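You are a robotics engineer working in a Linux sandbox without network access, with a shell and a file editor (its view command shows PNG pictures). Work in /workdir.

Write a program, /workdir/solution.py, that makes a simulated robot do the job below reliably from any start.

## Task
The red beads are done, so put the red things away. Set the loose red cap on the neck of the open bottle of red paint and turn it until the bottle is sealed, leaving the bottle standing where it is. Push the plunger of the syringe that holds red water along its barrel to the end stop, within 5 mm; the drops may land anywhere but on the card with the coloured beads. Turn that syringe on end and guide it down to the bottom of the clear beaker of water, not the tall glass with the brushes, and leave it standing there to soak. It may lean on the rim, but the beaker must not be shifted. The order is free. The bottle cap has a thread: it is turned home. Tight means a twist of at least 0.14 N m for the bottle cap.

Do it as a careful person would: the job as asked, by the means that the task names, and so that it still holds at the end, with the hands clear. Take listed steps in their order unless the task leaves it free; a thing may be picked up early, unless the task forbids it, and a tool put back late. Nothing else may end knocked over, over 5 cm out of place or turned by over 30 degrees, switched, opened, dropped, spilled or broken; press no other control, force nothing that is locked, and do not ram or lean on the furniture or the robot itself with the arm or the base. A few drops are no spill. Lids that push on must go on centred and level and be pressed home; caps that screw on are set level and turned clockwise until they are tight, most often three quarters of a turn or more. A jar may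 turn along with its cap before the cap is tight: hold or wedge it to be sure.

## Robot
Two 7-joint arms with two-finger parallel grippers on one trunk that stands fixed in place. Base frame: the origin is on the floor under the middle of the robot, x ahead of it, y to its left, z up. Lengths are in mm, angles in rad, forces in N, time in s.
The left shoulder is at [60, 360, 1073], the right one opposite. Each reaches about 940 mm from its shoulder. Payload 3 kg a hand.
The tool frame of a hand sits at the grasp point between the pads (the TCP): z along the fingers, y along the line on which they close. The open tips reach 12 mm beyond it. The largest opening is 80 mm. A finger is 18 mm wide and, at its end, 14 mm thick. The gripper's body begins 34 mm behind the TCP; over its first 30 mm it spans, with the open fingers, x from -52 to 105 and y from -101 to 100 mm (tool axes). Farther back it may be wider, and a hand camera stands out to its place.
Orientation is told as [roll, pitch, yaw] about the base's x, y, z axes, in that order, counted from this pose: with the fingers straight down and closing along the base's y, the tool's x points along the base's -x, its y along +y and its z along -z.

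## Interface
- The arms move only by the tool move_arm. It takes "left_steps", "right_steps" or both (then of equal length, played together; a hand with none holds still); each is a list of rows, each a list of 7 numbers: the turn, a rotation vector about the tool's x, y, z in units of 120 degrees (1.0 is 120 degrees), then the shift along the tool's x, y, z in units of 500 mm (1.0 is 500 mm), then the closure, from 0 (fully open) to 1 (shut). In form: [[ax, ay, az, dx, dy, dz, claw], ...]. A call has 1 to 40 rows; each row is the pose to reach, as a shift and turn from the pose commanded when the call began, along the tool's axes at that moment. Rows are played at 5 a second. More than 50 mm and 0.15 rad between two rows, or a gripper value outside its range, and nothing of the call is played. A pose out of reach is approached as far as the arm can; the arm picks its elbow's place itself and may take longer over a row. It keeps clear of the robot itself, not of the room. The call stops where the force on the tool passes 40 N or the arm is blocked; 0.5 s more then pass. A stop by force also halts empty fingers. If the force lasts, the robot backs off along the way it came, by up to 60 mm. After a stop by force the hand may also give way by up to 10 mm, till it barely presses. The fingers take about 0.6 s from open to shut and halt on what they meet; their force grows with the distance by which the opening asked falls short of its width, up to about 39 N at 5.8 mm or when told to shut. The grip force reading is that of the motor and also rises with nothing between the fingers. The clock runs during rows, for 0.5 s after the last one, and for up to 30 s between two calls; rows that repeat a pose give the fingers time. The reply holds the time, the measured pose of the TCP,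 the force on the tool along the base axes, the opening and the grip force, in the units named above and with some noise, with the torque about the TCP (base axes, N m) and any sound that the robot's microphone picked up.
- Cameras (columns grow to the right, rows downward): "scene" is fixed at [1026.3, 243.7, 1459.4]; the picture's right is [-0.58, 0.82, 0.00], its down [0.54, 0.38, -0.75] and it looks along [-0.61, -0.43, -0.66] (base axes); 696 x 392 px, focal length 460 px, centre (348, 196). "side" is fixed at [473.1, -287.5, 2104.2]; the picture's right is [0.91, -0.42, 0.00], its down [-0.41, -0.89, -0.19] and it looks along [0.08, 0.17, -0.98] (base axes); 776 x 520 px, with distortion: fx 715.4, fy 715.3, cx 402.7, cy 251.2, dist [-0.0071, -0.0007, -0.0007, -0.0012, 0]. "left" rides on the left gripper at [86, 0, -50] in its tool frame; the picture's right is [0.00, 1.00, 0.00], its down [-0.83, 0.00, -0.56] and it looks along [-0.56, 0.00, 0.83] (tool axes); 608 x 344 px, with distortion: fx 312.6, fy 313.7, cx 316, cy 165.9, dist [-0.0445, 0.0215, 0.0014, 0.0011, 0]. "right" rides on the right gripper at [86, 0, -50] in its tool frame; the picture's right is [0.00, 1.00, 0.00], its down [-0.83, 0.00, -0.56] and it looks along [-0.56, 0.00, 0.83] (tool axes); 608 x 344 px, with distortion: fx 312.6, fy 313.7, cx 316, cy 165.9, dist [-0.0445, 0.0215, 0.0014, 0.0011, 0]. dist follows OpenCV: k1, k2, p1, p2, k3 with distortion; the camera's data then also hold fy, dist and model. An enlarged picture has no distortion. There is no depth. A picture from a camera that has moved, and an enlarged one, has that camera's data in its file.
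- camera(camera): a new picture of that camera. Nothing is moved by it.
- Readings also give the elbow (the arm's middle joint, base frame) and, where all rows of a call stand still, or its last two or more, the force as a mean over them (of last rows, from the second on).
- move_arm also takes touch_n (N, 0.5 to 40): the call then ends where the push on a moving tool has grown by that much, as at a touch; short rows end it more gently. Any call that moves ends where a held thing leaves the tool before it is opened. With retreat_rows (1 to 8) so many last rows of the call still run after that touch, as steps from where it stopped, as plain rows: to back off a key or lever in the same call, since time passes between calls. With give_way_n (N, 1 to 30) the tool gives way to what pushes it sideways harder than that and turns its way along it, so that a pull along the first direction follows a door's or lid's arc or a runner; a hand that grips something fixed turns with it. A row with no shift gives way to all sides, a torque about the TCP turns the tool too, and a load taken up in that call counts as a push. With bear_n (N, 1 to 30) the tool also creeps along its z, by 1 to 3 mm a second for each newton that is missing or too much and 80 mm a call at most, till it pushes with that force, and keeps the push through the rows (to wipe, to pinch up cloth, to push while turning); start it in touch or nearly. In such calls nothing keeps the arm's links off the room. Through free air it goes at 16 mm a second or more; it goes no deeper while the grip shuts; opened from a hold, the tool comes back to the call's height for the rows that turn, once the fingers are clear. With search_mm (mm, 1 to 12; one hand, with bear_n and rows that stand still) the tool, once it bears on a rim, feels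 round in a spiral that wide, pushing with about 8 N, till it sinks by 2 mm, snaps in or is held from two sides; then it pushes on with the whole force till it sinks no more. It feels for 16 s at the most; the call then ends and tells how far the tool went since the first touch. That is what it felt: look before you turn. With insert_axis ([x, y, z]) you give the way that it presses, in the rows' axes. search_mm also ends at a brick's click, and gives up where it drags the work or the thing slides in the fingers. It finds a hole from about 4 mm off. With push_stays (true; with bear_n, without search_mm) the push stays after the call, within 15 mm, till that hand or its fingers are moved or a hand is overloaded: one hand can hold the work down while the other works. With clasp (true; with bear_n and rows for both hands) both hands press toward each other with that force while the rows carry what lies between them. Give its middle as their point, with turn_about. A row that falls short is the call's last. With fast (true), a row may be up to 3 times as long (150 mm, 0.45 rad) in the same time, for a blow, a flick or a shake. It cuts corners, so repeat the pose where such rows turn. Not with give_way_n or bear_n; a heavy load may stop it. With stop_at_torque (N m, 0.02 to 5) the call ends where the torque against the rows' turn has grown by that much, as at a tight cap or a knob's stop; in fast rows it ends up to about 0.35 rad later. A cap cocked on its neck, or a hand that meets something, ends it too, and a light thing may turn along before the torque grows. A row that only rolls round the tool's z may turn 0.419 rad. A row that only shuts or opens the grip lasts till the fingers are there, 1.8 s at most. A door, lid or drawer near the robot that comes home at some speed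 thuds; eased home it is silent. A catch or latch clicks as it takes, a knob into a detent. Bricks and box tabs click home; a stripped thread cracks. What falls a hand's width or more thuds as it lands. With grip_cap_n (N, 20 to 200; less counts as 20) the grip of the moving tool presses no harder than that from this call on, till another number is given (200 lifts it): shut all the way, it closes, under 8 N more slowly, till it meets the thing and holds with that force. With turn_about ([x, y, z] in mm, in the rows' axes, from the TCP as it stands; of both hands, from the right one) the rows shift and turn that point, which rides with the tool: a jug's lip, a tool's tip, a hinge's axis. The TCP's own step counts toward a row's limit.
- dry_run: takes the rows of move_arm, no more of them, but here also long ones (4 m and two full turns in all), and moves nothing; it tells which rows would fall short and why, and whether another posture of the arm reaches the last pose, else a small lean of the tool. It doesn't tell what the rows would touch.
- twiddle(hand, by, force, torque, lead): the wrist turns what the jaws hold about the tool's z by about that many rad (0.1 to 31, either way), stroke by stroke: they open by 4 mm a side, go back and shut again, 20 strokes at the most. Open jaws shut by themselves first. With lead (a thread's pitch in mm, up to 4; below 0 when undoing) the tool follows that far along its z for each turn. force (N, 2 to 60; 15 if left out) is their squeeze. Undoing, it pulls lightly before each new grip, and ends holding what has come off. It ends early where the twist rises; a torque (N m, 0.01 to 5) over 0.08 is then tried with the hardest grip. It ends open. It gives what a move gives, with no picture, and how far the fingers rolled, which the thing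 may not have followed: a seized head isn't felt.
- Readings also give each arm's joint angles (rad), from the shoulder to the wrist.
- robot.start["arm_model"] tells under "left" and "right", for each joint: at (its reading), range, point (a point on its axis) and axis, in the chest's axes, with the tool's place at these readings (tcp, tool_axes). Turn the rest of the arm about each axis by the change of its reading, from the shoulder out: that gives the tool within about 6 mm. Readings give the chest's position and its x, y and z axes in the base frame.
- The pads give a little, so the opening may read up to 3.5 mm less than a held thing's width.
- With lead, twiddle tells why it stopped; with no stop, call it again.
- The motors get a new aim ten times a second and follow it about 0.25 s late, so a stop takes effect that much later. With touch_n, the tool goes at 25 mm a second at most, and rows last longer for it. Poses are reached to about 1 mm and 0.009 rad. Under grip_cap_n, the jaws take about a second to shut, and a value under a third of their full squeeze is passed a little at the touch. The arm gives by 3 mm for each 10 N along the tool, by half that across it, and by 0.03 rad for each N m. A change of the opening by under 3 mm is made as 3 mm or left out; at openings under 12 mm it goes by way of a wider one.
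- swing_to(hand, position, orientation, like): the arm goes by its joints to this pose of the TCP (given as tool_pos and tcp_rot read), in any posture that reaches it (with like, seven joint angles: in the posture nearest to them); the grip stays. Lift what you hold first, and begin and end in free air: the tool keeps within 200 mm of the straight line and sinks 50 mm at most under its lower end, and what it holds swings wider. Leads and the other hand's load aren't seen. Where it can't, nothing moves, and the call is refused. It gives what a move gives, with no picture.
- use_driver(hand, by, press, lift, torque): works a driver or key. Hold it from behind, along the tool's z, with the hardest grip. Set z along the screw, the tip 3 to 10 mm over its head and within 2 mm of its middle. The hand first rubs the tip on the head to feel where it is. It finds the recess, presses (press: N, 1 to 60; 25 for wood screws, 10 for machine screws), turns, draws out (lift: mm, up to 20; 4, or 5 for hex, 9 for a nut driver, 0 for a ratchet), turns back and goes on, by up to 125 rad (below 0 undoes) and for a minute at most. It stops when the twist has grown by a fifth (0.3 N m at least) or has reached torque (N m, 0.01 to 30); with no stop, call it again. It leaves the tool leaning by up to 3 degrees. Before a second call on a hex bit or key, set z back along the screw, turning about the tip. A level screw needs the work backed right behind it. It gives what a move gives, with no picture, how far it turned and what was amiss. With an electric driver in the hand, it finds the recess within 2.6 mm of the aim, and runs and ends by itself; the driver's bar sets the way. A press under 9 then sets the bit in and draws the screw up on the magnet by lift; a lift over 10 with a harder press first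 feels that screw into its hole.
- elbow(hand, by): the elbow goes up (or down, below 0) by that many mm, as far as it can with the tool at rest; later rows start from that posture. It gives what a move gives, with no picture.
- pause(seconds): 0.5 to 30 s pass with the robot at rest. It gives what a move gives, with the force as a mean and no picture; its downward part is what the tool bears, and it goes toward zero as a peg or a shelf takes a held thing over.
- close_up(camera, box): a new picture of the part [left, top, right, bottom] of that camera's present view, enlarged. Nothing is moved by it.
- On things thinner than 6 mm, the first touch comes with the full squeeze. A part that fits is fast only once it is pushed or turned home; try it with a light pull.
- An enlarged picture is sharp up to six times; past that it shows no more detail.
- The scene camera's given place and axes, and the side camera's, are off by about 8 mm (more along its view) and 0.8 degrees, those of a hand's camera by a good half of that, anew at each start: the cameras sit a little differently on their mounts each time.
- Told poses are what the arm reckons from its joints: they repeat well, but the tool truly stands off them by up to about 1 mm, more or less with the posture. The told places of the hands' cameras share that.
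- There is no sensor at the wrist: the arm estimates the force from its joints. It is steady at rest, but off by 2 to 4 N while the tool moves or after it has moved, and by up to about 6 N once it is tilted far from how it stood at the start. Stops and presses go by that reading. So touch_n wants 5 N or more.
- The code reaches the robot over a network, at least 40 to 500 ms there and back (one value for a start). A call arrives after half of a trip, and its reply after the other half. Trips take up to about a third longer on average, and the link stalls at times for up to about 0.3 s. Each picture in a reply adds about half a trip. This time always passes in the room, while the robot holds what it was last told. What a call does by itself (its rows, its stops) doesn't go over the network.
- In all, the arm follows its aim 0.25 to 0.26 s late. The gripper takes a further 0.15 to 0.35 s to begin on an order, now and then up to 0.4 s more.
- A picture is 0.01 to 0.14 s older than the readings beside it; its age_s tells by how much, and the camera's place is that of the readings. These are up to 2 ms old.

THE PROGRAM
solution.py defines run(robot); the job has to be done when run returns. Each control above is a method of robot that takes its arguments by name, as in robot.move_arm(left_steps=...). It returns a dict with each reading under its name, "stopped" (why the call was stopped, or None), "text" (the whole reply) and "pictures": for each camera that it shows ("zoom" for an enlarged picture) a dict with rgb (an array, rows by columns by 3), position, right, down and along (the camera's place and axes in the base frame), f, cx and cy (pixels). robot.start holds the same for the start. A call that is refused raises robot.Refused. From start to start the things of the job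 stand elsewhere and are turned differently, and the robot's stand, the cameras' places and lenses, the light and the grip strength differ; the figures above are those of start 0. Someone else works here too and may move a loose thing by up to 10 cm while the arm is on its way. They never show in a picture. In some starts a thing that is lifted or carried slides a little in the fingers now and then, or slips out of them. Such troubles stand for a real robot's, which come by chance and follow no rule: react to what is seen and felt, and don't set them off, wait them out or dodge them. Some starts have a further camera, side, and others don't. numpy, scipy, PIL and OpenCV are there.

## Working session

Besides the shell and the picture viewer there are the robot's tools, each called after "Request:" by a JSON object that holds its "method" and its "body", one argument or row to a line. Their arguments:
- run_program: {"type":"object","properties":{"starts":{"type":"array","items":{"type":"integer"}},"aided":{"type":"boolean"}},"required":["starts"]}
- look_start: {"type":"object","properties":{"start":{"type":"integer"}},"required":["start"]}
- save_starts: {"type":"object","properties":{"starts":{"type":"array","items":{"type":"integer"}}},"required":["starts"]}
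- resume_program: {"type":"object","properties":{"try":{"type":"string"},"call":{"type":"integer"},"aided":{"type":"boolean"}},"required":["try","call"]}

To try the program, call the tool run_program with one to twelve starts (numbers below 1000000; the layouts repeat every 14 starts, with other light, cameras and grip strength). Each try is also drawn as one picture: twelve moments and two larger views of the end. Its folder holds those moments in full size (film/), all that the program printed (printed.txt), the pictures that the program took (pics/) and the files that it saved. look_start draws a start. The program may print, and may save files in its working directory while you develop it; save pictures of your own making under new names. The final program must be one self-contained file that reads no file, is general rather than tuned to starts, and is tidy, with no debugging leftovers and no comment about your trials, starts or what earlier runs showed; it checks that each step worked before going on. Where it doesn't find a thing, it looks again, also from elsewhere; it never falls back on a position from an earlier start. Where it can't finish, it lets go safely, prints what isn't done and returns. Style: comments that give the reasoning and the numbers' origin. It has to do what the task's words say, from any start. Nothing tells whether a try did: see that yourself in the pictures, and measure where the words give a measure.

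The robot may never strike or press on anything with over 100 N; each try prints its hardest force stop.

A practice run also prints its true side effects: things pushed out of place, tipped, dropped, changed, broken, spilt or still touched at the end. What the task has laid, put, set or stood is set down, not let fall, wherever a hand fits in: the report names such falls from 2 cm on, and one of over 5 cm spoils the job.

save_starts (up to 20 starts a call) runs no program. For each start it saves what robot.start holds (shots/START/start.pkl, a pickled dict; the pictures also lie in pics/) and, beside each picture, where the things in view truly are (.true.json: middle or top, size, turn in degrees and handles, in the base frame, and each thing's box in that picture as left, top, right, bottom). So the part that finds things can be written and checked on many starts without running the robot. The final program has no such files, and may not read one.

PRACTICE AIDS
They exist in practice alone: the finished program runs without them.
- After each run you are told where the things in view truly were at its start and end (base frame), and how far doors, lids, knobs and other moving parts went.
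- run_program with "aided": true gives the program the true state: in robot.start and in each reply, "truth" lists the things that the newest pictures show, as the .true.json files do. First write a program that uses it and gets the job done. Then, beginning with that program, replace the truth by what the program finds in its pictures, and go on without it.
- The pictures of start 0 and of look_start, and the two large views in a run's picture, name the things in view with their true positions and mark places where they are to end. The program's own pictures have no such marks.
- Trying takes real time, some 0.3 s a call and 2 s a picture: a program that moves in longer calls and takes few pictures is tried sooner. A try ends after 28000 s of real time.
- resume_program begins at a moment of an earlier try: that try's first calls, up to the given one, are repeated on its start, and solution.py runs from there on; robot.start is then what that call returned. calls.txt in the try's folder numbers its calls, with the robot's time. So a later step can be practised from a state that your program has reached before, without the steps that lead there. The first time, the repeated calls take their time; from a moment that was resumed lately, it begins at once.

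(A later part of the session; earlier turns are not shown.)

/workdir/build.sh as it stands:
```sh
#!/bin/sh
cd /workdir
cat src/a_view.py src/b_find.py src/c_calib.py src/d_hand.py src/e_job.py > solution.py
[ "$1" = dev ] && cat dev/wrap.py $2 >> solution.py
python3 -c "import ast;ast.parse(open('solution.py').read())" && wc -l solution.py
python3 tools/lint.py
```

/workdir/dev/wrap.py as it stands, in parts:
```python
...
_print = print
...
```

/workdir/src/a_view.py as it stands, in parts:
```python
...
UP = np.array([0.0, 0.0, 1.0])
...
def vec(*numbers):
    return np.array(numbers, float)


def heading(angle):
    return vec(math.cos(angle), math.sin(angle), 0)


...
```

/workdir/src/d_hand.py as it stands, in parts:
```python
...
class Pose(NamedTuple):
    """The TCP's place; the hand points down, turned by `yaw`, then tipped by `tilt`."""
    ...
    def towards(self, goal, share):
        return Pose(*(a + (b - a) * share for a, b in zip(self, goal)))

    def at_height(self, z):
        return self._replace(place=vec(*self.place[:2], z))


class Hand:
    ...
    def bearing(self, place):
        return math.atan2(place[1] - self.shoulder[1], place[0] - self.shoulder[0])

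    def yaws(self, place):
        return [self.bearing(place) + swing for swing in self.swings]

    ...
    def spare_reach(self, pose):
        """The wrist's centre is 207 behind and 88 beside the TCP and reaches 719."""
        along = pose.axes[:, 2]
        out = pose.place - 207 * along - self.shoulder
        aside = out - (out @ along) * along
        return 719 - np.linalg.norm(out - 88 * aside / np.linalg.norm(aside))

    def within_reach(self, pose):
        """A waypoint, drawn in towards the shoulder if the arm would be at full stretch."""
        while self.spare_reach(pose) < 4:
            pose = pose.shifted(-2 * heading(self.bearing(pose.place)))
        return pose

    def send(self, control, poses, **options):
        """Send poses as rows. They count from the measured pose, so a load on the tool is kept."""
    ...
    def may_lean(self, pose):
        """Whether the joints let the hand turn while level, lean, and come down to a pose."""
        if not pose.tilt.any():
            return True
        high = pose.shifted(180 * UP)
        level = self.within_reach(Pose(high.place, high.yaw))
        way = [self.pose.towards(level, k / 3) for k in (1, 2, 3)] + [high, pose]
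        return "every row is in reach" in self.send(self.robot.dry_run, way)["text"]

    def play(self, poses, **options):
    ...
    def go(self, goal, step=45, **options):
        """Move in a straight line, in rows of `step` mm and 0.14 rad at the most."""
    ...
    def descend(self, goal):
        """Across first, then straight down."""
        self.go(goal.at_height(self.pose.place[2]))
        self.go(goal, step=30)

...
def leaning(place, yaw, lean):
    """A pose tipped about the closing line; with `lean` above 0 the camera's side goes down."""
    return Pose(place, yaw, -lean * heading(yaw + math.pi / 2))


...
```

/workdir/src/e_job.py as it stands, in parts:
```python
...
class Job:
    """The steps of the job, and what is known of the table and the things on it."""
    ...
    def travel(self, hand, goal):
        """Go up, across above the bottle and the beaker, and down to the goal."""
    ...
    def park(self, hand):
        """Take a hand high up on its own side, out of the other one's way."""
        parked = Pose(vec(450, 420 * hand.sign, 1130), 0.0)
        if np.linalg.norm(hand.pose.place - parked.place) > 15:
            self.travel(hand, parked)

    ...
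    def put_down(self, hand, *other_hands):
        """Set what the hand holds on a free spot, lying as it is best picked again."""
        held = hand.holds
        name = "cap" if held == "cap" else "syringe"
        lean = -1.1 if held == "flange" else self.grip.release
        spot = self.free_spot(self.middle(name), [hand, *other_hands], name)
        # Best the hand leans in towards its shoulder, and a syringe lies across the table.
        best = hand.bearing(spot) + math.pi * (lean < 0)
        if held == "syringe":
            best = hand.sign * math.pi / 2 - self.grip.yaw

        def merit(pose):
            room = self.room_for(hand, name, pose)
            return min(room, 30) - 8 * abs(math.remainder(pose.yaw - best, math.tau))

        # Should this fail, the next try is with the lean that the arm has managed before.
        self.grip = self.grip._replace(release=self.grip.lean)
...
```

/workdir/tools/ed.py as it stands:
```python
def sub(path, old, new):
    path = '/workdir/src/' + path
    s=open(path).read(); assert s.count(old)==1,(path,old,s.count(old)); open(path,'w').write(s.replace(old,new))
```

Request:
{"method": "run_program", "body": {
  "starts": [47,51,53,54,56,63],
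  "aided": true
}}

```text
start 47: the program ran to its end; ended at 237 s after 181 calls; force stops 0; side effects: none; picture: runs/027_start47/film.png
truly, at the start (base frame, mm): bottle of red watercolour middle [724.0, -438.0, 815.0], turned 120.0 degrees; blue-hub syringe plunger middle [700.0, -44.0, 767.0], slid to 30.6 (shut 0.0, open 53.0); blue-hub syringe middle [700.0, -106.0, 765.0], turned 0.0 degrees; lab beaker middle [563.0, 18.0, 807.0], turned 94.0 degrees
truly, at the end (base frame, mm): bottle of red watercolour middle [725.0, -440.0, 815.0], turned 118.0 degrees; blue-hub syringe plunger middle [543.0, 7.0, 847.0], slid to -0.0 (shut 0.0, open 53.0); blue-hub syringe middle [550.0, 14.0, 817.0], turned -35.0 degrees; lab beaker middle [563.0, 18.0, 807.0], turned 94.0 degrees; bottle cap middle [725.0, -440.0, 866.0], turned -176.0 degrees
truly, parts that move: blue-hub syringe plunger slides from 0 (shut) to 53 (open) mm: 30.6 at the start, -0 to 30.6 on the way, -0 at the end; green-hub syringe plunger slides from 0 (shut) to 53 (open) mm: -0 at the start, -0 to -0 on the way, -0 at the end; yellow-hub syringe plunger slides from 0 (shut) to 53 (open) mm: 25.5 at the start, 25.5 to 25.5 on the way, 25.5 at the end
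PICK True [0.  0.3 0.  0.  1. ]
The cap is tight after 266 degrees.
The plunger meets its stop -1.5 mm from where it is due.
DROP flange _run>soak_syringe>_sib>stand_in_beaker>hover>travel>send>move_arm
Trouble: the left hand lost its grip on the flange.

start 51: the program ran to its end; ended at 339 s after 250 calls; force stops 0; side effects: none; picture: runs/027_start51/film.png
truly, at the start (base frame, mm): bottle of red watercolour middle [640.0, -289.0, 815.0], turned -30.0 degrees; blue-hub syringe plunger middle [650.0, -94.0, 767.0], slid to 30.6 (shut 0.0, open 53.0); blue-hub syringe middle [650.0, -156.0, 765.0], turned 0.0 degrees; lab beaker middle [616.0, 133.0, 807.0], turned -80.0 degrees; bottle cap middle [570.0, -250.0, 768.0], turned -90.0 degrees; green-hub syringe middle [769.0, -344.0, 765.0], turned 176.0 degrees; green-hub syringe plunger middle [767.0, -376.0, 766.0], slid to -0.0 (shut 0.0, open 53.0); needle guard middle [803.0, -310.0, 765.0], turned -177.0 degrees; yellow-hub syringe middle [805.0, -349.0, 765.0], turned -177.0 degrees; yellow-hub syringe plunger middle [808.0, -406.0, 767.0], slid to 25.5 (shut 0.0, open 53.0); innermost cup of the lying stack middle [915.0, 167.0, 790.0], turned -148.0 degrees; needle guard middle [772.0, -519.0, 763.0], turned -20.0 degrees; stacked paper cup middle [918.0, 163.0, 789.0], turned 40.0 degrees; stacked paper cup middle [921.0, 158.0, 788.0], turned 19.0 degrees; stacked paper cup middle [924.0, 154.0, 787.0], turned -155.0 degrees; stacked paper cup middle [927.0, 149.0, 787.0], turned -140.0 degrees
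truly, at the end (base frame, mm): bottle of red watercolour middle [640.0, -291.0, 815.0], turned -32.0 degrees; blue-hub syringe plunger middle [632.0, 149.0, 848.0], slid to -0.0 (shut 0.0, open 53.0); blue-hub syringe middle [627.0, 143.0, 818.0], turned -22.0 degrees; lab beaker middle [616.0, 133.0, 807.0], turned -80.0 degrees; bottle cap middle [640.0, -291.0, 866.0], turned -158.0 degrees
truly, parts that move: blue-hub syringe plunger slides from 0 (shut) to 53 (open) mm: 30.6 at the start, -0 to 30.6 on the way, -0 at the end; green-hub syringe plunger slides from 0 (shut) to 53 (open) mm: -0 at the start, -0 to -0 on the way, -0 at the end; yellow-hub syringe plunger slides from 0 (shut) to 53 (open) mm: 25.5 at the start, 25.5 to 25.5 on the way, 25.5 at the end
PICK True [ 0.    0.2   0.5  -0.85  0.  ]
Trouble: the right arm does not reach [ 574. -456.  801.].
LIE [0. 0. 1.] [ 579.8 -455. ] (580, -455, 768, -111, 0)
PICK False [0. 1. 0. 0. 1.]
PICK True [0.  6.1 0.  0.  1. ]
The cap is tight after 264 degrees.
The plunger meets its stop -0.9 mm from where it is due.

start 53: the program ran to its end; ended at 617 s after 425 calls; force stops 0; side effects: none; picture: runs/027_start53/film.png
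truly, at the start (base frame, mm): bottle of red watercolour middle [598.0, -390.0, 815.0], turned -78.0 degrees; blue-hub syringe plunger middle [700.0, -44.0, 767.0], slid to 30.6 (shut 0.0, open 53.0); blue-hub syringe middle [700.0, -106.0, 765.0], turned 0.0 degrees; lab beaker middle [582.0, 117.0, 807.0], turned -20.0 degrees; bottle cap middle [620.0, -200.0, 768.0], turned -90.0 degrees
truly, at the end (base frame, mm): bottle of red watercolour middle [598.0, -390.0, 815.0], turned -82.0 degrees; blue-hub syringe plunger middle [593.0, 141.0, 848.0], slid to -0.0 (shut 0.0, open 53.0); blue-hub syringe middle [589.0, 132.0, 818.0], turned -23.0 degrees; lab beaker middle [582.0, 117.0, 807.0], turned -20.0 degrees; bottle cap middle [598.0, -390.0, 866.0], turned 13.0 degrees
truly, parts that move: blue-hub syringe plunger slides from 0 (shut) to 53 (open) mm: 30.6 at the start, -0 to 30.6 on the way, -0 at the end; green-hub syringe plunger slides from 0 (shut) to 53 (open) mm: -0 at the start, -0 to -0 on the way, -0 at the end; yellow-hub syringe plunger slides from 0 (shut) to 53 (open) mm: 25.5 at the start, 25.5 to 25.5 on the way, 25.5 at the end
PICK True [ 0.    0.3   0.5  -0.85  0.  ]
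LIE [-0. -0. -1.] [ 694.  -253.3] (728, -258, 775, 68, 77)
PICK True [ 0.    0.    0.5  -0.85  0.  ]
Trouble: the right hand lost its grip on the cap.
LIE [-0. -0. -1.] [ 730.4 -266. ] (730, -267, 768, 79, 180)
PICK True [ 0.    4.5   0.5  -0.85  0.  ]
LIE [ 0.97 -0.26 -0.  ] [ 731.2 -242.8] (731, -244, 774, -103, 90)
PICK True [ 0.    3.14  0.5  -0.85  0.  ]
Trouble: the right hand lost its grip on the cap.
LIE [-0.96 -0.3  -0.  ] [ 744.  -241.8] (744, -243, 774, -70, 90)
PICK True [ 0.    3.14  0.5  -0.85  0.  ]
LIE [0. 0. 1.] [ 730.1 -254.8] (730, -256, 768, 68, 0)
PICK False [0.  1.4 0.  0.  1. ]
PICK True [0.  0.2 0.  0.  1. ]
Trouble: stopped in row 5 (right hand): the held thing left the tool; the commanded pose is now the measured one.
While clearing the hands, the right hand lost its grip on the cap.
LIE [0. 0. 1.] [ 730.8 -254.2] (731, -255, 768, 94, 0)
PICK False [0.  1.4 0.  0.  1. ]
PICK True [0.  0.2 0.  0.  1. ]
The cap is tight after 264 degrees.
The plunger meets its stop -0.4 mm from where it is due.

start 54: the program ran to its end; ended at 407 s after 302 calls; force stops 0; side effects: none; picture: runs/027_start54/film.png
truly, at the start (base frame, mm): bottle of red watercolour middle [660.0, -435.0, 815.0], turned -143.0 degrees; blue-hub syringe plunger middle [650.0, -94.0, 767.0], slid to 30.6 (shut 0.0, open 53.0); blue-hub syringe middle [650.0, -156.0, 765.0], turned 0.0 degrees; lab beaker middle [556.0, 6.0, 807.0], turned -141.0 degrees; bottle cap middle [570.0, -250.0, 768.0], turned -90.0 degrees
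truly, at the end (base frame, mm): bottle of red watercolour middle [659.0, -430.0, 815.0], turned -150.0 degrees; blue-hub syringe plunger middle [578.0, 17.0, 848.0], slid to -0.0 (shut 0.0, open 53.0); blue-hub syringe middle [570.0, 13.0, 818.0], turned -35.0 degrees; lab beaker middle [556.0, 6.0, 807.0], turned -141.0 degrees; bottle cap middle [659.0, -430.0, 866.0], turned -145.0 degrees
truly, parts that move: blue-hub syringe plunger slides from 0 (shut) to 53 (open) mm: 30.6 at the start, -0 to 30.6 on the way, -0 at the end; green-hub syringe plunger slides from 0 (shut) to 53 (open) mm: -0 at the start, -0 to -0 on the way, -0 at the end; yellow-hub syringe plunger slides from 0 (shut) to 53 (open) mm: 25.5 at the start, 25.5 to 25.5 on the way, 25.5 at the end
PICK True [ 0.    0.2   0.5  -0.85  0.  ]
LIE [-0. -0. -1.] [ 762.4 -252.2] (793, -231, 775, 94, 77)
PICK True [ 0.    4.5   0.5  -0.85  0.  ]
LIE [1.   0.06 0.  ] [ 788. -234.] (788, -235, 774, -83, 90)
PICK True [ 0.    3.14  0.17 -0.85  0.  ]
Trouble: the right hand lost its grip on the cap.
LIE [0. 0. 1.] [ 831.5 -226.8] (831, -228, 768, -56, 0)
PICK False [0.  1.4 0.  0.  1. ]
PICK True [0.  0.2 0.  0.  1. ]
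The cap is tight after 262 degrees.
The plunger meets its stop -1.0 mm from where it is due.

start 56: the program ran to its end; ended at 261 s after 225 calls; force stops 0; side effects: none; picture: runs/027_start56/film.png
truly, at the start (base frame, mm): bottle of red watercolour middle [626.0, -417.0, 815.0], turned 133.0 degrees; blue-hub syringe plunger middle [750.0, -44.0, 767.0], slid to 30.6 (shut 0.0, open 53.0); blue-hub syringe middle [750.0, -106.0, 765.0], turned 0.0 degrees; lab beaker middle [688.0, 85.0, 807.0], turned 160.0 degrees
truly, at the end (base frame, mm): bottle of red watercolour middle [629.0, -412.0, 815.0], turned 124.0 degrees; blue-hub syringe plunger middle [670.0, 93.0, 840.0], slid to -0.0 (shut 0.0, open 53.0); blue-hub syringe middle [686.0, 89.0, 812.0], turned 8.0 degrees; lab beaker middle [688.0, 85.0, 807.0], turned 160.0 degrees; bottle cap middle [629.0, -412.0, 866.0], turned 179.0 degrees
truly, parts that move: blue-hub syringe plunger slides from 0 (shut) to 53 (open) mm: 30.6 at the start, -0 to 30.6 on the way, -0 at the end; green-hub syringe plunger slides from 0 (shut) to 53 (open) mm: -0 at the start, -0 to -0 on the way, -0 at the end; yellow-hub syringe plunger slides from 0 (shut) to 53 (open) mm: 25.5 at the start, 25.5 to 25.5 on the way, 25.5 at the end
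PICK True [0.  0.3 0.  0.  1. ]
The cap is tight after 270 degrees.
The plunger meets its stop +1.0 mm from where it is due.

start 63: the program ran to its end; ended at 264 s after 193 calls; force stops 0; side effects: none; picture: runs/027_start63/film.png
truly, at the start (base frame, mm): bottle of red watercolour middle [563.0, -3.0, 815.0], turned 153.0 degrees; blue-hub syringe plunger middle [700.0, 6.0, 767.0], slid to 30.6 (shut 0.0, open 53.0); blue-hub syringe middle [700.0, -56.0, 765.0], turned 0.0 degrees; lab beaker middle [645.0, 124.0, 807.0], turned 66.0 degrees; bottle cap middle [620.0, -150.0, 768.0], turned -90.0 degrees
truly, at the end (base frame, mm): bottle of red watercolour middle [563.0, -4.0, 815.0], turned 150.0 degrees; blue-hub syringe plunger middle [779.0, 221.0, 766.0], slid to 0.2 (shut 0.0, open 53.0); blue-hub syringe middle [788.0, 191.0, 765.0], turned 16.0 degrees; lab beaker middle [645.0, 124.0, 807.0], turned 66.0 degrees
truly, parts that move: blue-hub syringe plunger slides from 0 (shut) to 53 (open) mm: 30.6 at the start, -0 to 30.6 on the way, 0.2 at the end; green-hub syringe plunger slides from 0 (shut) to 53 (open) mm: -0 at the start, -0 to -0 on the way, -0 at the end; yellow-hub syringe plunger slides from 0 (shut) to 53 (open) mm: 25.5 at the start, 25.5 to 25.5 on the way, 25.5 at the end
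PICK True [0.  0.3 0.  0.  1. ]
The cap is tight after 263 degrees.
The plunger meets its stop +0.2 mm from where it is due.
Trouble: forced giving up.
Not done: the syringe does not stand in the beaker.
```

```bash
cd /workdir; python3 tools/ev.py runs/027* | cut -c1-110; tools/lg runs/027_start51 | grep -B12 -A1 "does not reach" | cut -c1-250; tools/lg runs/027_start56 | grep " bot(" | cut -c1-220
```

```text
027_start47 rel 261.0 hooks 0 damp 0 bot d 2 turn -2.0 tilt 0.0 plu [-0.0] syr z 817.0 bea d 0 | PICK True [0.
027_start51 rel 262.0 hooks 0 damp 0 bot d 2 turn -2.0 tilt 0.0 plu [-0.0] syr z 818.0 bea d 0 | PICK True [ 0
027_start53 rel 259.0 hooks 0 damp 0 bot d 0 turn -4.0 tilt 0.0 plu [-0.0] syr z 818.0 bea d 0 | PICK True [ 0
027_start54 rel 260.0 hooks 1 damp 0 bot d 5 turn -7.0 tilt 0.0 plu [-0.0] syr z 818.0 bea d 0 | PICK True [ 0
027_start56 rel 261.0 hooks 1 damp 0 bot d 6 turn -9.0 tilt 0.0 plu [-0.0] syr z 812.0 bea d 0 | PICK True [0.
027_start63 rel 259.0 hooks 1 damp 0 bot d 1 turn -3.0 tilt 0.0 plu [0.2] syr z 765.0 bea d 0 | PICK True [0. 
## PICK True [ 0. 0.2 0.5 -0.85 0. ]
53 _run>take>put_down>may_lean>send dry_run every row is in reach
54 _run>take>put_down>travel>send r [565.5,-250.7,920.9] [-0.002,-0.501,0.199] F[-1.7,0.5,0.9] Tz0.03 w26.5 cap(570,-250,912,-91,0)
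55 _run>take>put_down>travel>send r [573.7,-429.2,1006.8] [-0.045,0.046,2.541] F[-1.6,2.2,-0.1] Tz-0.17 w26.5 cap(575,-429,997,45,31)
56 _run>take>put_down>travel>send r [573.5,-456.2,1020.0] [-0.003,-0.007,2.897] F[-1.0,2.3,-1.3] Tz-0.03 w26.5 cap(574,-457,1010,65,28)
57 _run>take>put_down>descend>send r [574.0,-456.5,1019.9] [-0.004,0.857,2.897] F[-0.7,0.7,0.7] Tz0.2 w26.5 cap(581,-459,1013,73,78)
58 _run>take>put_down>descend>send r [575.6,-455.5,949.3] [0.002,0.837,2.908] F[-1.0,0.0,-0.2] Tz0.12 w26.5 right hand out of reach,approached as far as the arm can: row 3 (row 3: joint 6 at its end (1 is at the shoulder); short by 11.0 mm and 0.017 
59 _run>take>put_down>settle>send r [575.6,-455.5,944.3] [0.007,0.831,2.902] F[-0.3,0.2,0.3] Tz0.2 w26.5 right hand out of reach,approached as far as the arm can: row 1 (row 1: joint 6 at its end (1 is at the shoulder); short by 20.0 mm and 0.017 rad
60 _run>take>put_down>settle>send r [576.7,-455.4,939.4] [0.01,0.822,2.904] F[-0.2,2.2,0.6] Tz-0.04 w26.5 right hand out of reach,approached as far as the arm can: row 1 (row 1: joint 6 at its end (1 is at the shoulder); short by 31.0 mm and 0.017 ra
61 _run>take>put_down>settle>send r [576.7,-455.4,935.4] [0.01,0.822,2.904] F[-2.5,1.3,2.3] Tz0.0 w26.5 right hand out of reach,approached as far as the arm can: row 1 (row 1: joint 6 at its end (1 is at the shoulder); short by 30.0 mm and 0.017 rad)
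62 _run>take>put_down>settle>send r [577.6,-455.4,930.5] [0.002,0.81,2.899] F[-0.7,-0.4,0.9] Tz0.31 w26.5 right hand out of reach,approached as far as the arm can: row 1 (row 1: joint 6 at its end (1 is at the shoulder); short by 29.0 mm and 0.017 ra
63 _run>take>put_down>settle>send r [577.8,-455.4,926.6] [0.005,0.803,2.901] F[-0.9,1.9,-0.2] Tz0.09 w26.5 right hand out of reach,approached as far as the arm can: row 1 (row 1: joint 6 at its end (1 is at the shoulder); short by 28.0 mm and 0.017 r
## Trouble: the right arm does not reach [ 574. -456. 801.].
64 _run>tidy>clear_hands>put_down>may_lean>send dry_run every row is in reach
1 _run>require>survey>park>travel>send l [450.7,419.8,1130.1] [0.0,0.0,0.002] F[0.4,-0.2,0.7] Tz-0.07 w80.0 bot(626,-417,815,133,0) plu(30.6,) syr(750,-106,765,0,91) bea(688,85,807,160,0)
67 _run>seat_cap>touch>send r [625.4,-417.2,877.3] [0.0,-0.004,-2.885] F[-1.6,-0.6,-0.7] Tz0.0 w26.7 {'touch_n': 6} TOUCH4 bot(623,-418,817,132,1) cap(624,-417,870,88,1)
69 _run>_tight>tighten>stroke>press>send r [625.4,-417.2,875.7] [0.0,-0.004,-2.885] F[-2.2,-0.9,2.5] Tz-0.07 w26.7 bot(623,-418,815,132,1) cap(624,-417,869,88,1)
70 _run>_tight>tighten>stroke>press>send r [625.9,-417.3,875.5] [0.004,0.005,-2.885] F[-2.7,-0.8,8.8] Tz-0.06 w26.7 bot(624,-418,815,132,1) cap(625,-418,869,88,1)
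77 _run>_tight>tighten>stroke>press>send r [626.2,-417.6,873.9] [-0.004,-0.002,3.003] F[-4.5,-2.1,29.8] Tz-0.01 w26.7 bot(624,-417,815,131,1) cap(625,-417,868,66,1)
79 _run>_tight>tighten>stroke>press>send r [625.1,-418.0,873.4] [0.0,0.007,2.801] F[-4.7,-1.8,31.4] Tz0.03 w26.5 bot(623,-417,815,131,1) cap(624,-417,868,55,1)
81 _run>_tight>tighten>stroke>press>send r [625.3,-417.7,873.3] [0.005,0.007,2.597] F[-2.7,-5.4,30.3] Tz0.04 w26.5 bot(624,-417,815,130,1) cap(624,-417,868,43,1)
85 _run>_tight>tighten>stroke>press>send r [624.7,-418.5,872.7] [0.001,-0.005,2.203] F[-6.0,-4.4,33.5] Tz0.06 w26.5 bot(624,-417,815,130,0) cap(624,-417,868,20,0)
87 _run>_tight>tighten>stroke>press>send r [624.3,-418.7,872.6] [0.0,-0.005,2.0] F[-6.4,-3.9,31.8] Tz0.07 w26.5 bot(624,-417,815,129,0) cap(624,-417,868,9,0)
88 _run>_tight>tighten>stroke>label>look cam right bot(623,-417,815,129,0)
93 _run>_tight>tighten>stroke>press>send r [623.3,-418.0,872.0] [0.0,0.004,1.402] F[-4.7,-4.2,32.8] Tz-0.01 w26.5 bot(624,-416,815,129,0) cap(624,-416,867,-26,0)
95 _run>_tight>tighten>stroke>press>send r [623.1,-418.1,871.9] [0.002,0.0,1.2] F[-7.5,-1.9,32.7] Tz0.05 w26.5 bot(624,-417,815,128,0) cap(624,-416,867,-37,0)
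97 _run>_tight>tighten>stroke>press>send r [623.1,-417.6,871.8] [0.0,0.004,1.0] F[-7.5,-3.6,32.7] Tz0.08 w26.5 bot(624,-416,815,128,0) cap(624,-416,867,-48,0)
105 _run>_tight>tighten>stroke>press>send r [623.0,-416.7,871.4] [0.001,0.0,0.202] F[-6.6,0.3,32.3] Tz0.0 w26.5 bot(624,-416,815,127,0) cap(625,-416,866,-94,0)
111 _run>_tight>tighten>stroke>press>send r [623.4,-415.6,871.1] [0.0,0.0,-0.398] F[-6.0,0.6,30.9] Tz0.05 w26.5 bot(625,-416,815,127,0) cap(625,-416,866,-129,0)
113 _run>_tight>tighten>stroke>press>send r [623.2,-415.1,870.9] [0.0,-0.005,-0.599] F[-4.7,0.8,32.4] Tz-0.06 w26.5 bot(624,-416,815,127,0) cap(624,-416,866,-140,0)
114 _run>_tight>tighten>stroke>label>look cam right bot(624,-416,815,126,0)
117 _run>_tight>tighten>stroke>press>send r [623.7,-414.8,870.7] [-0.002,-0.002,-1.002] F[-3.7,2.7,32.9] Tz0.04 w26.5 bot(625,-416,815,126,0) cap(625,-416,866,-163,0)
119 _run>_tight>tighten>stroke>press>send r [624.7,-414.6,870.8] [-0.002,-0.002,-1.196] F[-2.1,2.1,31.3] Tz0.06 w26.5 bot(625,-416,815,123,0) cap(625,-416,866,-174,0)
121 _run>_tight>tighten>stroke>press>send r [625.4,-416.5,870.7] [0.003,0.002,-1.396] F[2.6,-1.5,30.5] Tz-0.03 w26.5 bot(626,-418,815,114,0) cap(626,-418,866,174,0)
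123 _run>_tight>tighten>stroke>press>send r [625.1,-417.0,870.6] [-0.002,0.0,-1.595] F[0.5,-4.9,33.0] Tz0.04 w26.5 bot(625,-419,815,107,0) cap(625,-419,866,163,0)
125 _run>_tight>tighten>stroke>press>send r [625.0,-416.7,870.6] [-0.002,0.0,-1.792] F[-0.9,-3.7,35.2] Tz0.19 w26.5 bot(625,-418,815,97,0) cap(625,-418,866,152,0)
127 _run>_tight>tighten>stroke>press>send r [624.8,-417.3,870.6] [-0.002,0.002,-1.993] F[-1.8,-4.2,32.7] Tz0.11 w26.5 bot(624,-419,815,86,0) cap(624,-419,866,140,0)
129 _run>_tight>tighten>stroke>release_cap>press>send r [624.8,-417.2,870.6] [-0.003,0.002,-1.997] F[-1.1,-3.9,25.2] Tz0.04 w26.5 bot(624,-419,815,85,0)
130 _run>_tight>tighten>stroke>release_cap>press>send r [624.6,-417.1,870.7] [-0.002,0.0,-1.997] F[1.8,-3.4,16.7] Tz-0.01 w26.5 bot(624,-418,815,85,0) cap(624,-418,866,140,0)
131 _run>_tight>tighten>stroke>release_cap>press>send r [623.0,-417.0,870.6] [0.002,0.002,-1.997] F[1.9,-1.3,8.8] Tz0.0 w26.5 bot(623,-418,815,85,0) cap(623,-418,866,140,0)
132 _run>_tight>tighten>stroke>release_cap>press>send r [622.6,-416.8,870.5] [-0.004,0.0,-1.997] F[1.2,-0.6,5.7] Tz0.05 w26.5 bot(622,-418,815,85,0) cap(622,-418,866,140,0)
134 _run>_tight>tighten>stroke>release_cap>press>send r [623.6,-417.2,870.8] [-0.007,-0.007,-1.997] F[-1.9,-0.4,1.3] Tz0.07 w26.5 bot(623,-419,815,85,0) cap(623,-418,866,140,1)
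135 _run>_tight>tighten>stroke>release_cap>send r [625.0,-417.0,870.5] [0.0,0.0,-1.276] F[-0.6,-0.8,-0.4] Tz-0.02 w26.5 bot(626,-418,815,127,0) cap(626,-418,866,-179,0)
136 _run>_tight>tighten>stroke>release_cap>ease_off>open>send r [625.1,-416.7,870.5] [0.0,0.0,-1.273] F[-0.5,-0.6,-0.7] Tz-0.06 w30.4 bot(628,-418,815,127,1) cap(627,-418,866,-178,1)
138 _run>_tight>tighten>stroke>release_cap>ease_off>open>send r [625.1,-416.7,870.5] [0.0,0.0,-1.273] F[-0.6,-0.6,-0.8] Tz-0.05 w45.6 bot(628,-418,815,127,0) cap(628,-418,866,-178,0)
147 _run>_tight>tighten>regrip>grasp>shut>send r [624.8,-416.8,873.2] [-0.003,0.004,-2.89] F[-1.2,-0.1,0.9] Tz0.02 w26.9 bot(628,-417,815,127,1) cap(628,-416,866,-178,1)
151 _run>_tight>tighten>stroke>press>send r [626.0,-417.2,873.3] [-0.002,0.0,-2.889] F[-4.6,-0.6,20.6] Tz-0.06 w26.9 bot(629,-417,815,127,1) cap(629,-416,866,-178,1)
152 _run>_tight>tighten>stroke>press>send r [625.9,-417.6,873.2] [-0.002,0.004,-2.889] F[-4.4,-0.2,26.8] Tz-0.08 w26.9 bot(628,-417,815,127,1) cap(629,-417,866,-178,1)
153 _run>_tight>tighten>stroke>press>send r [626.2,-417.0,873.1] [0.004,0.0,-2.887] F[-5.2,0.1,31.4] Tz0.07 w26.9 bot(629,-417,815,127,1) cap(629,-416,866,-178,1)
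154 _run>_tight>tighten>stroke>press>send r [625.2,-415.8,873.2] [-0.003,0.006,-3.079] F[-5.7,1.8,33.2] Tz0.01 w26.9 bot(628,-416,815,116,1) cap(628,-416,866,171,1)
156 _run>_tight>tighten>stroke>press>send r [625.5,-414.3,873.1] [-0.005,0.007,3.0] F[-4.4,7.0,31.1] Tz0.15 w26.9 bot(628,-415,815,105,0) cap(629,-415,866,159,1)
158 _run>_tight>tighten>stroke>press>send r [626.4,-414.2,873.1] [-0.004,0.01,2.807] F[-3.4,4.7,32.2] Tz0.14 w26.9 bot(629,-415,815,94,0) cap(629,-415,866,148,1)
160 _run>_tight>tighten>stroke>release_cap>press>send r [626.4,-414.3,872.9] [0.011,-0.002,2.801] F[0.6,3.5,22.6] Tz0.05 w26.9 bot(629,-415,815,93,0) cap(629,-415,866,148,0)
161 _run>_tight>tighten>stroke>release_cap>press>send r [625.3,-415.7,872.9] [0.003,-0.005,2.796] F[1.3,2.7,14.2] Tz-0.01 w26.9 bot(628,-416,815,93,0) cap(628,-416,866,148,0)
162 _run>_tight>tighten>stroke>release_cap>press>send r [624.1,-415.8,872.9] [0.005,-0.007,2.796] F[-0.7,0.5,7.2] Tz-0.09 w26.9 bot(627,-416,815,93,0) cap(627,-416,866,148,0)
164 _run>_tight>tighten>stroke>release_cap>send r [626.4,-413.6,873.0] [0.002,-0.003,-2.946] F[-2.7,0.4,5.0] Tz0.11 w26.9 bot(629,-413,815,124,0) cap(629,-413,866,179,0)
165 _run>_tight>tighten>stroke>release_cap>ease_off>open>send r [626.5,-413.4,873.1] [0.0,-0.003,-2.948] F[-1.6,0.0,0.3] Tz0.07 w30.9 bot(629,-412,815,124,0) cap(629,-412,866,179,0)
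```

```bash
cd /workdir; PYTHONPATH=tools python3 - <<'E'
from ed import sub
sub('d_hand.py','''        way = [self.pose.towards(level, k / 3) for k in (1, 2, 3)] + [high, pose]
        return "every row is in reach" in self.send(self.robot.dry_run, way)["text"]
''','''        stops = (self.pose, level, high, pose)
        # In short rows, or the answer would allow for a jump to another posture.
        way = [a.towards(b, k / 13) for a, b in zip(stops, stops[1:]) for k in range(1, 14)]
        return "every row is in reach" in self.send(self.robot.dry_run, way)["text"]
''')
E
cat > dev/x_dry.py <<'E'
def run(robot):
    job = Job(robot); hand = job.hands[1]; job.park(job.hands[0])
    for lean in (-0.85, 0.6):
      for D in (520, 620, 720):
        spot = hand.shoulder * vec(1, 1, 0) + D * heading(-0.3) + 800 * UP
        out = ''
        for yaw in np.linspace(*hand.yaws(spot), 9):
            job.travel(hand, Pose(vec(560, -400, 1020), 0.0))
            pose = leaning(spot, yaw, lean)
            if hand.spare_reach(pose) < 0: out += ' --'; continue
            ok = hand.may_lean(pose)
            if not ok and not (lean < 0 and D == 620): out += ' X '; continue
            job.travel(hand, Pose(pose.at_height(1020).place, yaw)); hand.descend(pose)
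            real = np.linalg.norm(hand.pose.place - pose.place) < 3
            out += ' ' + ('.' if ok else 'X') + ('.' if real else 'X')
            hand.go(hand.pose.at_height(1020)); hand.go(hand.within_reach(Pose(hand.pose.place, hand.pose.yaw)))
        _print(lean, D, out)
E
./build.sh dev dev/x_dry.py
```

```text
1463 solution.py
undefined set() set() unused set() long []
```

Request:
{"method": "run_program", "body": {
  "starts": [1],
  "aided": true
}}

```text
start 1: the program ran to its end; ended at 726 s after 332 calls; force stops 0; side effects: none; picture: runs/028_start1/film.png
truly, at the start (base frame, mm): bottle of red watercolour middle [556.0, -128.0, 815.0], turned -175.0 degrees; blue-hub syringe plunger middle [700.0, -94.0, 767.0], slid to 30.6 (shut 0.0, open 53.0); blue-hub syringe middle [700.0, -156.0, 765.0], turned 0.0 degrees; lab beaker middle [615.0, 105.0, 807.0], turned 70.0 degrees; bottle cap middle [620.0, -250.0, 768.0], turned -90.0 degrees; green-hub syringe plunger middle [817.0, -376.0, 766.0], slid to -0.0 (shut 0.0, open 53.0); green-hub syringe middle [819.0, -344.0, 765.0], turned 176.0 degrees
truly, at the end (base frame, mm): bottle of red watercolour middle [556.0, -128.0, 815.0], turned -175.0 degrees; blue-hub syringe plunger middle [700.0, -94.0, 767.0], slid to 30.6 (shut 0.0, open 53.0); blue-hub syringe middle [700.0, -156.0, 765.0], turned 0.0 degrees; lab beaker middle [615.0, 105.0, 807.0], turned 70.0 degrees; bottle cap middle [620.0, -250.0, 768.0], turned -90.0 degrees; green-hub syringe plunger middle [817.0, -376.0, 766.0], slid to -0.0 (shut 0.0, open 53.0); green-hub syringe middle [819.0, -344.0, 765.0], turned 176.0 degrees; needle guard middle [822.0, -519.0, 763.0], turned -20.0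 degrees; yellow-hub syringe plunger middle [858.0, -406.0, 767.0], slid to 25.5 (shut 0.0, open 53.0); yellow-hub syringe middle [855.0, -349.0, 765.0], turned -177.0 degrees; needle guard middle [853.0, -310.0, 765.0], turned -177.0 degrees; sponge middle [880.0, -560.0, 776.0]
truly, parts that move: blue-hub syringe plunger slides from 0 (shut) to 53 (open) mm: 30.6 at the start, 30.6 to 30.6 on the way, 30.6 at the end; green-hub syringe plunger slides from 0 (shut) to 53 (open) mm: -0 at the start, -0 to -0 on the way, -0 at the end; yellow-hub syringe plunger slides from 0 (shut) to 53 (open) mm: 25.5 at the start, 25.5 to 25.5 on the way, 25.5 at the end
-0.85 520  .. .. .. .. .. .. .. .. .X
-0.85 620  .. .. .. -- .. .. .. .. ..
-0.85 720  .. .. -- -- -- .. .. .. X 
0.6 520  .. .. .. .. .. .. .. .. X 
0.6 620  .. .. .. .. .. .. .. .. X 
0.6 720  .. .. .. .. .. .. .. -- --
```

```bash
cd /workdir; PYTHONPATH=tools python3 - <<'E'
from ed import sub
sub('d_hand.py','''        # In short rows, or the answer would allow for a jump to another posture.
''','''        # In short rows, since the arm's posture at the end depends on the way there.
''')
sub('e_job.py','''        # Best the hand leans in towards its shoulder, and a syringe lies across the table.
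        best = hand.bearing(spot) + math.pi * (lean < 0)
''','''        # The wrist has most room to lean sideways, and a syringe best lies across the table.
        best = hand.bearing(spot) - hand.sign * math.pi / 2
''')
E
./build.sh dev dev/x_all.py
```

```text
1519 solution.py
undefined set() set() unused set() long []
```

Request:
{"method": "run_program", "body": {
  "starts": [51,67,63],
  "aided": true
}}

```text
start 51: the program ran to its end; ended at 371 s after 260 calls; force stops 0; side effects: none; picture: runs/029_start51/film.png
truly, at the start (base frame, mm): bottle of red watercolour middle [640.0, -289.0, 815.0], turned -30.0 degrees; blue-hub syringe plunger middle [650.0, -94.0, 767.0], slid to 30.6 (shut 0.0, open 53.0); blue-hub syringe middle [650.0, -156.0, 765.0], turned 0.0 degrees; lab beaker middle [616.0, 133.0, 807.0], turned -80.0 degrees; bottle cap middle [570.0, -250.0, 768.0], turned -90.0 degrees; green-hub syringe middle [769.0, -344.0, 765.0], turned 176.0 degrees; green-hub syringe plunger middle [767.0, -376.0, 766.0], slid to -0.0 (shut 0.0, open 53.0); needle guard middle [803.0, -310.0, 765.0], turned -177.0 degrees; yellow-hub syringe middle [805.0, -349.0, 765.0], turned -177.0 degrees; yellow-hub syringe plunger middle [808.0, -406.0, 767.0], slid to 25.5 (shut 0.0, open 53.0); innermost cup of the lying stack middle [915.0, 167.0, 790.0], turned -148.0 degrees; needle guard middle [772.0, -519.0, 763.0], turned -20.0 degrees; stacked paper cup middle [918.0, 163.0, 789.0], turned 40.0 degrees; stacked paper cup middle [921.0, 158.0, 788.0], turned 19.0 degrees; stacked paper cup middle [924.0, 154.0, 787.0], turned -155.0 degrees; stacked paper cup middle [927.0, 149.0, 787.0], turned -140.0 degrees
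truly, at the end (base frame, mm): bottle of red watercolour middle [642.0, -291.0, 815.0], turned -31.0 degrees; blue-hub syringe plunger middle [640.0, 132.0, 848.0], slid to -0.0 (shut 0.0, open 53.0); blue-hub syringe middle [631.0, 132.0, 818.0], turned -23.0 degrees; lab beaker middle [616.0, 133.0, 807.0], turned -80.0 degrees; bottle cap middle [642.0, -291.0, 866.0], turned 155.0 degrees
truly, parts that move: blue-hub syringe plunger slides from 0 (shut) to 53 (open) mm: 30.6 at the start, -0 to 30.6 on the way, -0 at the end; green-hub syringe plunger slides from 0 (shut) to 53 (open) mm: -0 at the start, -0 to -0 on the way, -0 at the end; yellow-hub syringe plunger slides from 0 (shut) to 53 (open) mm: 25.5 at the start, 25.5 to 25.5 on the way, 25.5 at the end
PICK True [ 0.    0.2   0.5  -0.85  0.  ]
LIE [-0.7   0.72  0.  ] [ 575.4 -470.4] (577, -470, 774, 44, 90)
PICK True [ 0.    3.14  0.5  -0.85  0.  ]
LIE [0. 0. 1.] [ 580.7 -474.2] (581, -474, 768, -156, 0)
PICK False [0. 1. 0. 0. 1.]
PICK True [0.  6.1 0.  0.  1. ]
The cap is tight after 261 degrees.
The plunger meets its stop -1.0 mm from where it is due.

start 67: the program ran to its end; ended at 383 s after 315 calls; force stops 0; side effects: none; picture: runs/029_start67/film.png
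truly, at the start (base frame, mm): bottle of red watercolour middle [598.0, -390.0, 815.0], turned -78.0 degrees; blue-hub syringe plunger middle [700.0, -44.0, 767.0], slid to 30.6 (shut 0.0, open 53.0); blue-hub syringe middle [700.0, -106.0, 765.0], turned 0.0 degrees; lab beaker middle [582.0, 117.0, 807.0], turned -20.0 degrees; bottle cap middle [620.0, -200.0, 768.0], turned -90.0 degrees
truly, at the end (base frame, mm): bottle of red watercolour middle [598.0, -391.0, 815.0], turned -82.0 degrees; blue-hub syringe plunger middle [600.0, 98.0, 847.0], slid to -0.0 (shut 0.0, open 53.0); blue-hub syringe middle [593.0, 106.0, 817.0], turned -24.0 degrees; lab beaker middle [582.0, 117.0, 807.0], turned -20.0 degrees; bottle cap middle [598.0, -391.0, 866.0], turned -127.0 degrees
truly, parts that move: blue-hub syringe plunger slides from 0 (shut) to 53 (open) mm: 30.6 at the start, -0 to 30.6 on the way, -0 at the end; green-hub syringe plunger slides from 0 (shut) to 53 (open) mm: -0 at the start, -0 to -0 on the way, -0 at the end; yellow-hub syringe plunger slides from 0 (shut) to 53 (open) mm: 25.5 at the start, 25.5 to 25.5 on the way, 25.5 at the end
PICK True [ 0.    0.3   0.5  -0.85  0.  ]
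LIE [-0.11  0.99  0.  ] [ 715.  -266.8] (715, -266, 774, 2, 90)
PICK True [ 0.    0.    0.5  -0.85  0.  ]
LIE [-0. -0. -1.] [ 721.4 -264.3] (722, -264, 771, 53, 168)
PICK True [ 0.    4.6   0.5  -0.85  0.  ]
LIE [ 0.17 -0.99 -0.  ] [ 722.3 -264.4] (722, -264, 774, 7, 90)
PICK True [ 0.    3.14  0.5  -0.85  0.  ]
LIE [0. 0. 1.] [ 721.9 -264.2] (722, -263, 768, -55, 0)
PICK False [0.  1.3 0.  0.  1. ]
PICK True [0.  0.1 0.  0.  1. ]
The cap is tight after 264 degrees.
The plunger meets its stop +0.4 mm from where it is due.

start 63: the program ran to its end; ended at 244 s after 184 calls; force stops 0; side effects: none; picture: runs/029_start63/film.png
truly, at the start (base frame, mm): bottle of red watercolour middle [563.0, -3.0, 815.0], turned 153.0 degrees; blue-hub syringe plunger middle [700.0, 6.0, 767.0], slid to 30.6 (shut 0.0, open 53.0); blue-hub syringe middle [700.0, -56.0, 765.0], turned 0.0 degrees; lab beaker middle [645.0, 124.0, 807.0], turned 66.0 degrees; bottle cap middle [620.0, -150.0, 768.0], turned -90.0 degrees
truly, at the end (base frame, mm): bottle of red watercolour middle [564.0, -3.0, 815.0], turned 151.0 degrees; blue-hub syringe plunger middle [796.0, 226.0, 770.0], slid to 0.2 (shut 0.0, open 53.0); blue-hub syringe middle [803.0, 195.0, 767.0], turned 96.0 degrees; lab beaker middle [645.0, 124.0, 807.0], turned 66.0 degrees
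truly, parts that move: blue-hub syringe plunger slides from 0 (shut) to 53 (open) mm: 30.6 at the start, -0 to 30.6 on the way, 0.2 at the end; green-hub syringe plunger slides from 0 (shut) to 53 (open) mm: -0 at the start, -0 to -0 on the way, -0 at the end; yellow-hub syringe plunger slides from 0 (shut) to 53 (open) mm: 25.5 at the start, 25.5 to 25.5 on the way, 25.5 at the end
PICK True [0.  0.4 0.  0.  1. ]
The cap is tight after 262 degrees.
The plunger meets its stop +0.2 mm from where it is due.
Trouble: forced giving up.
Not done: the syringe does not stand in the beaker.
```

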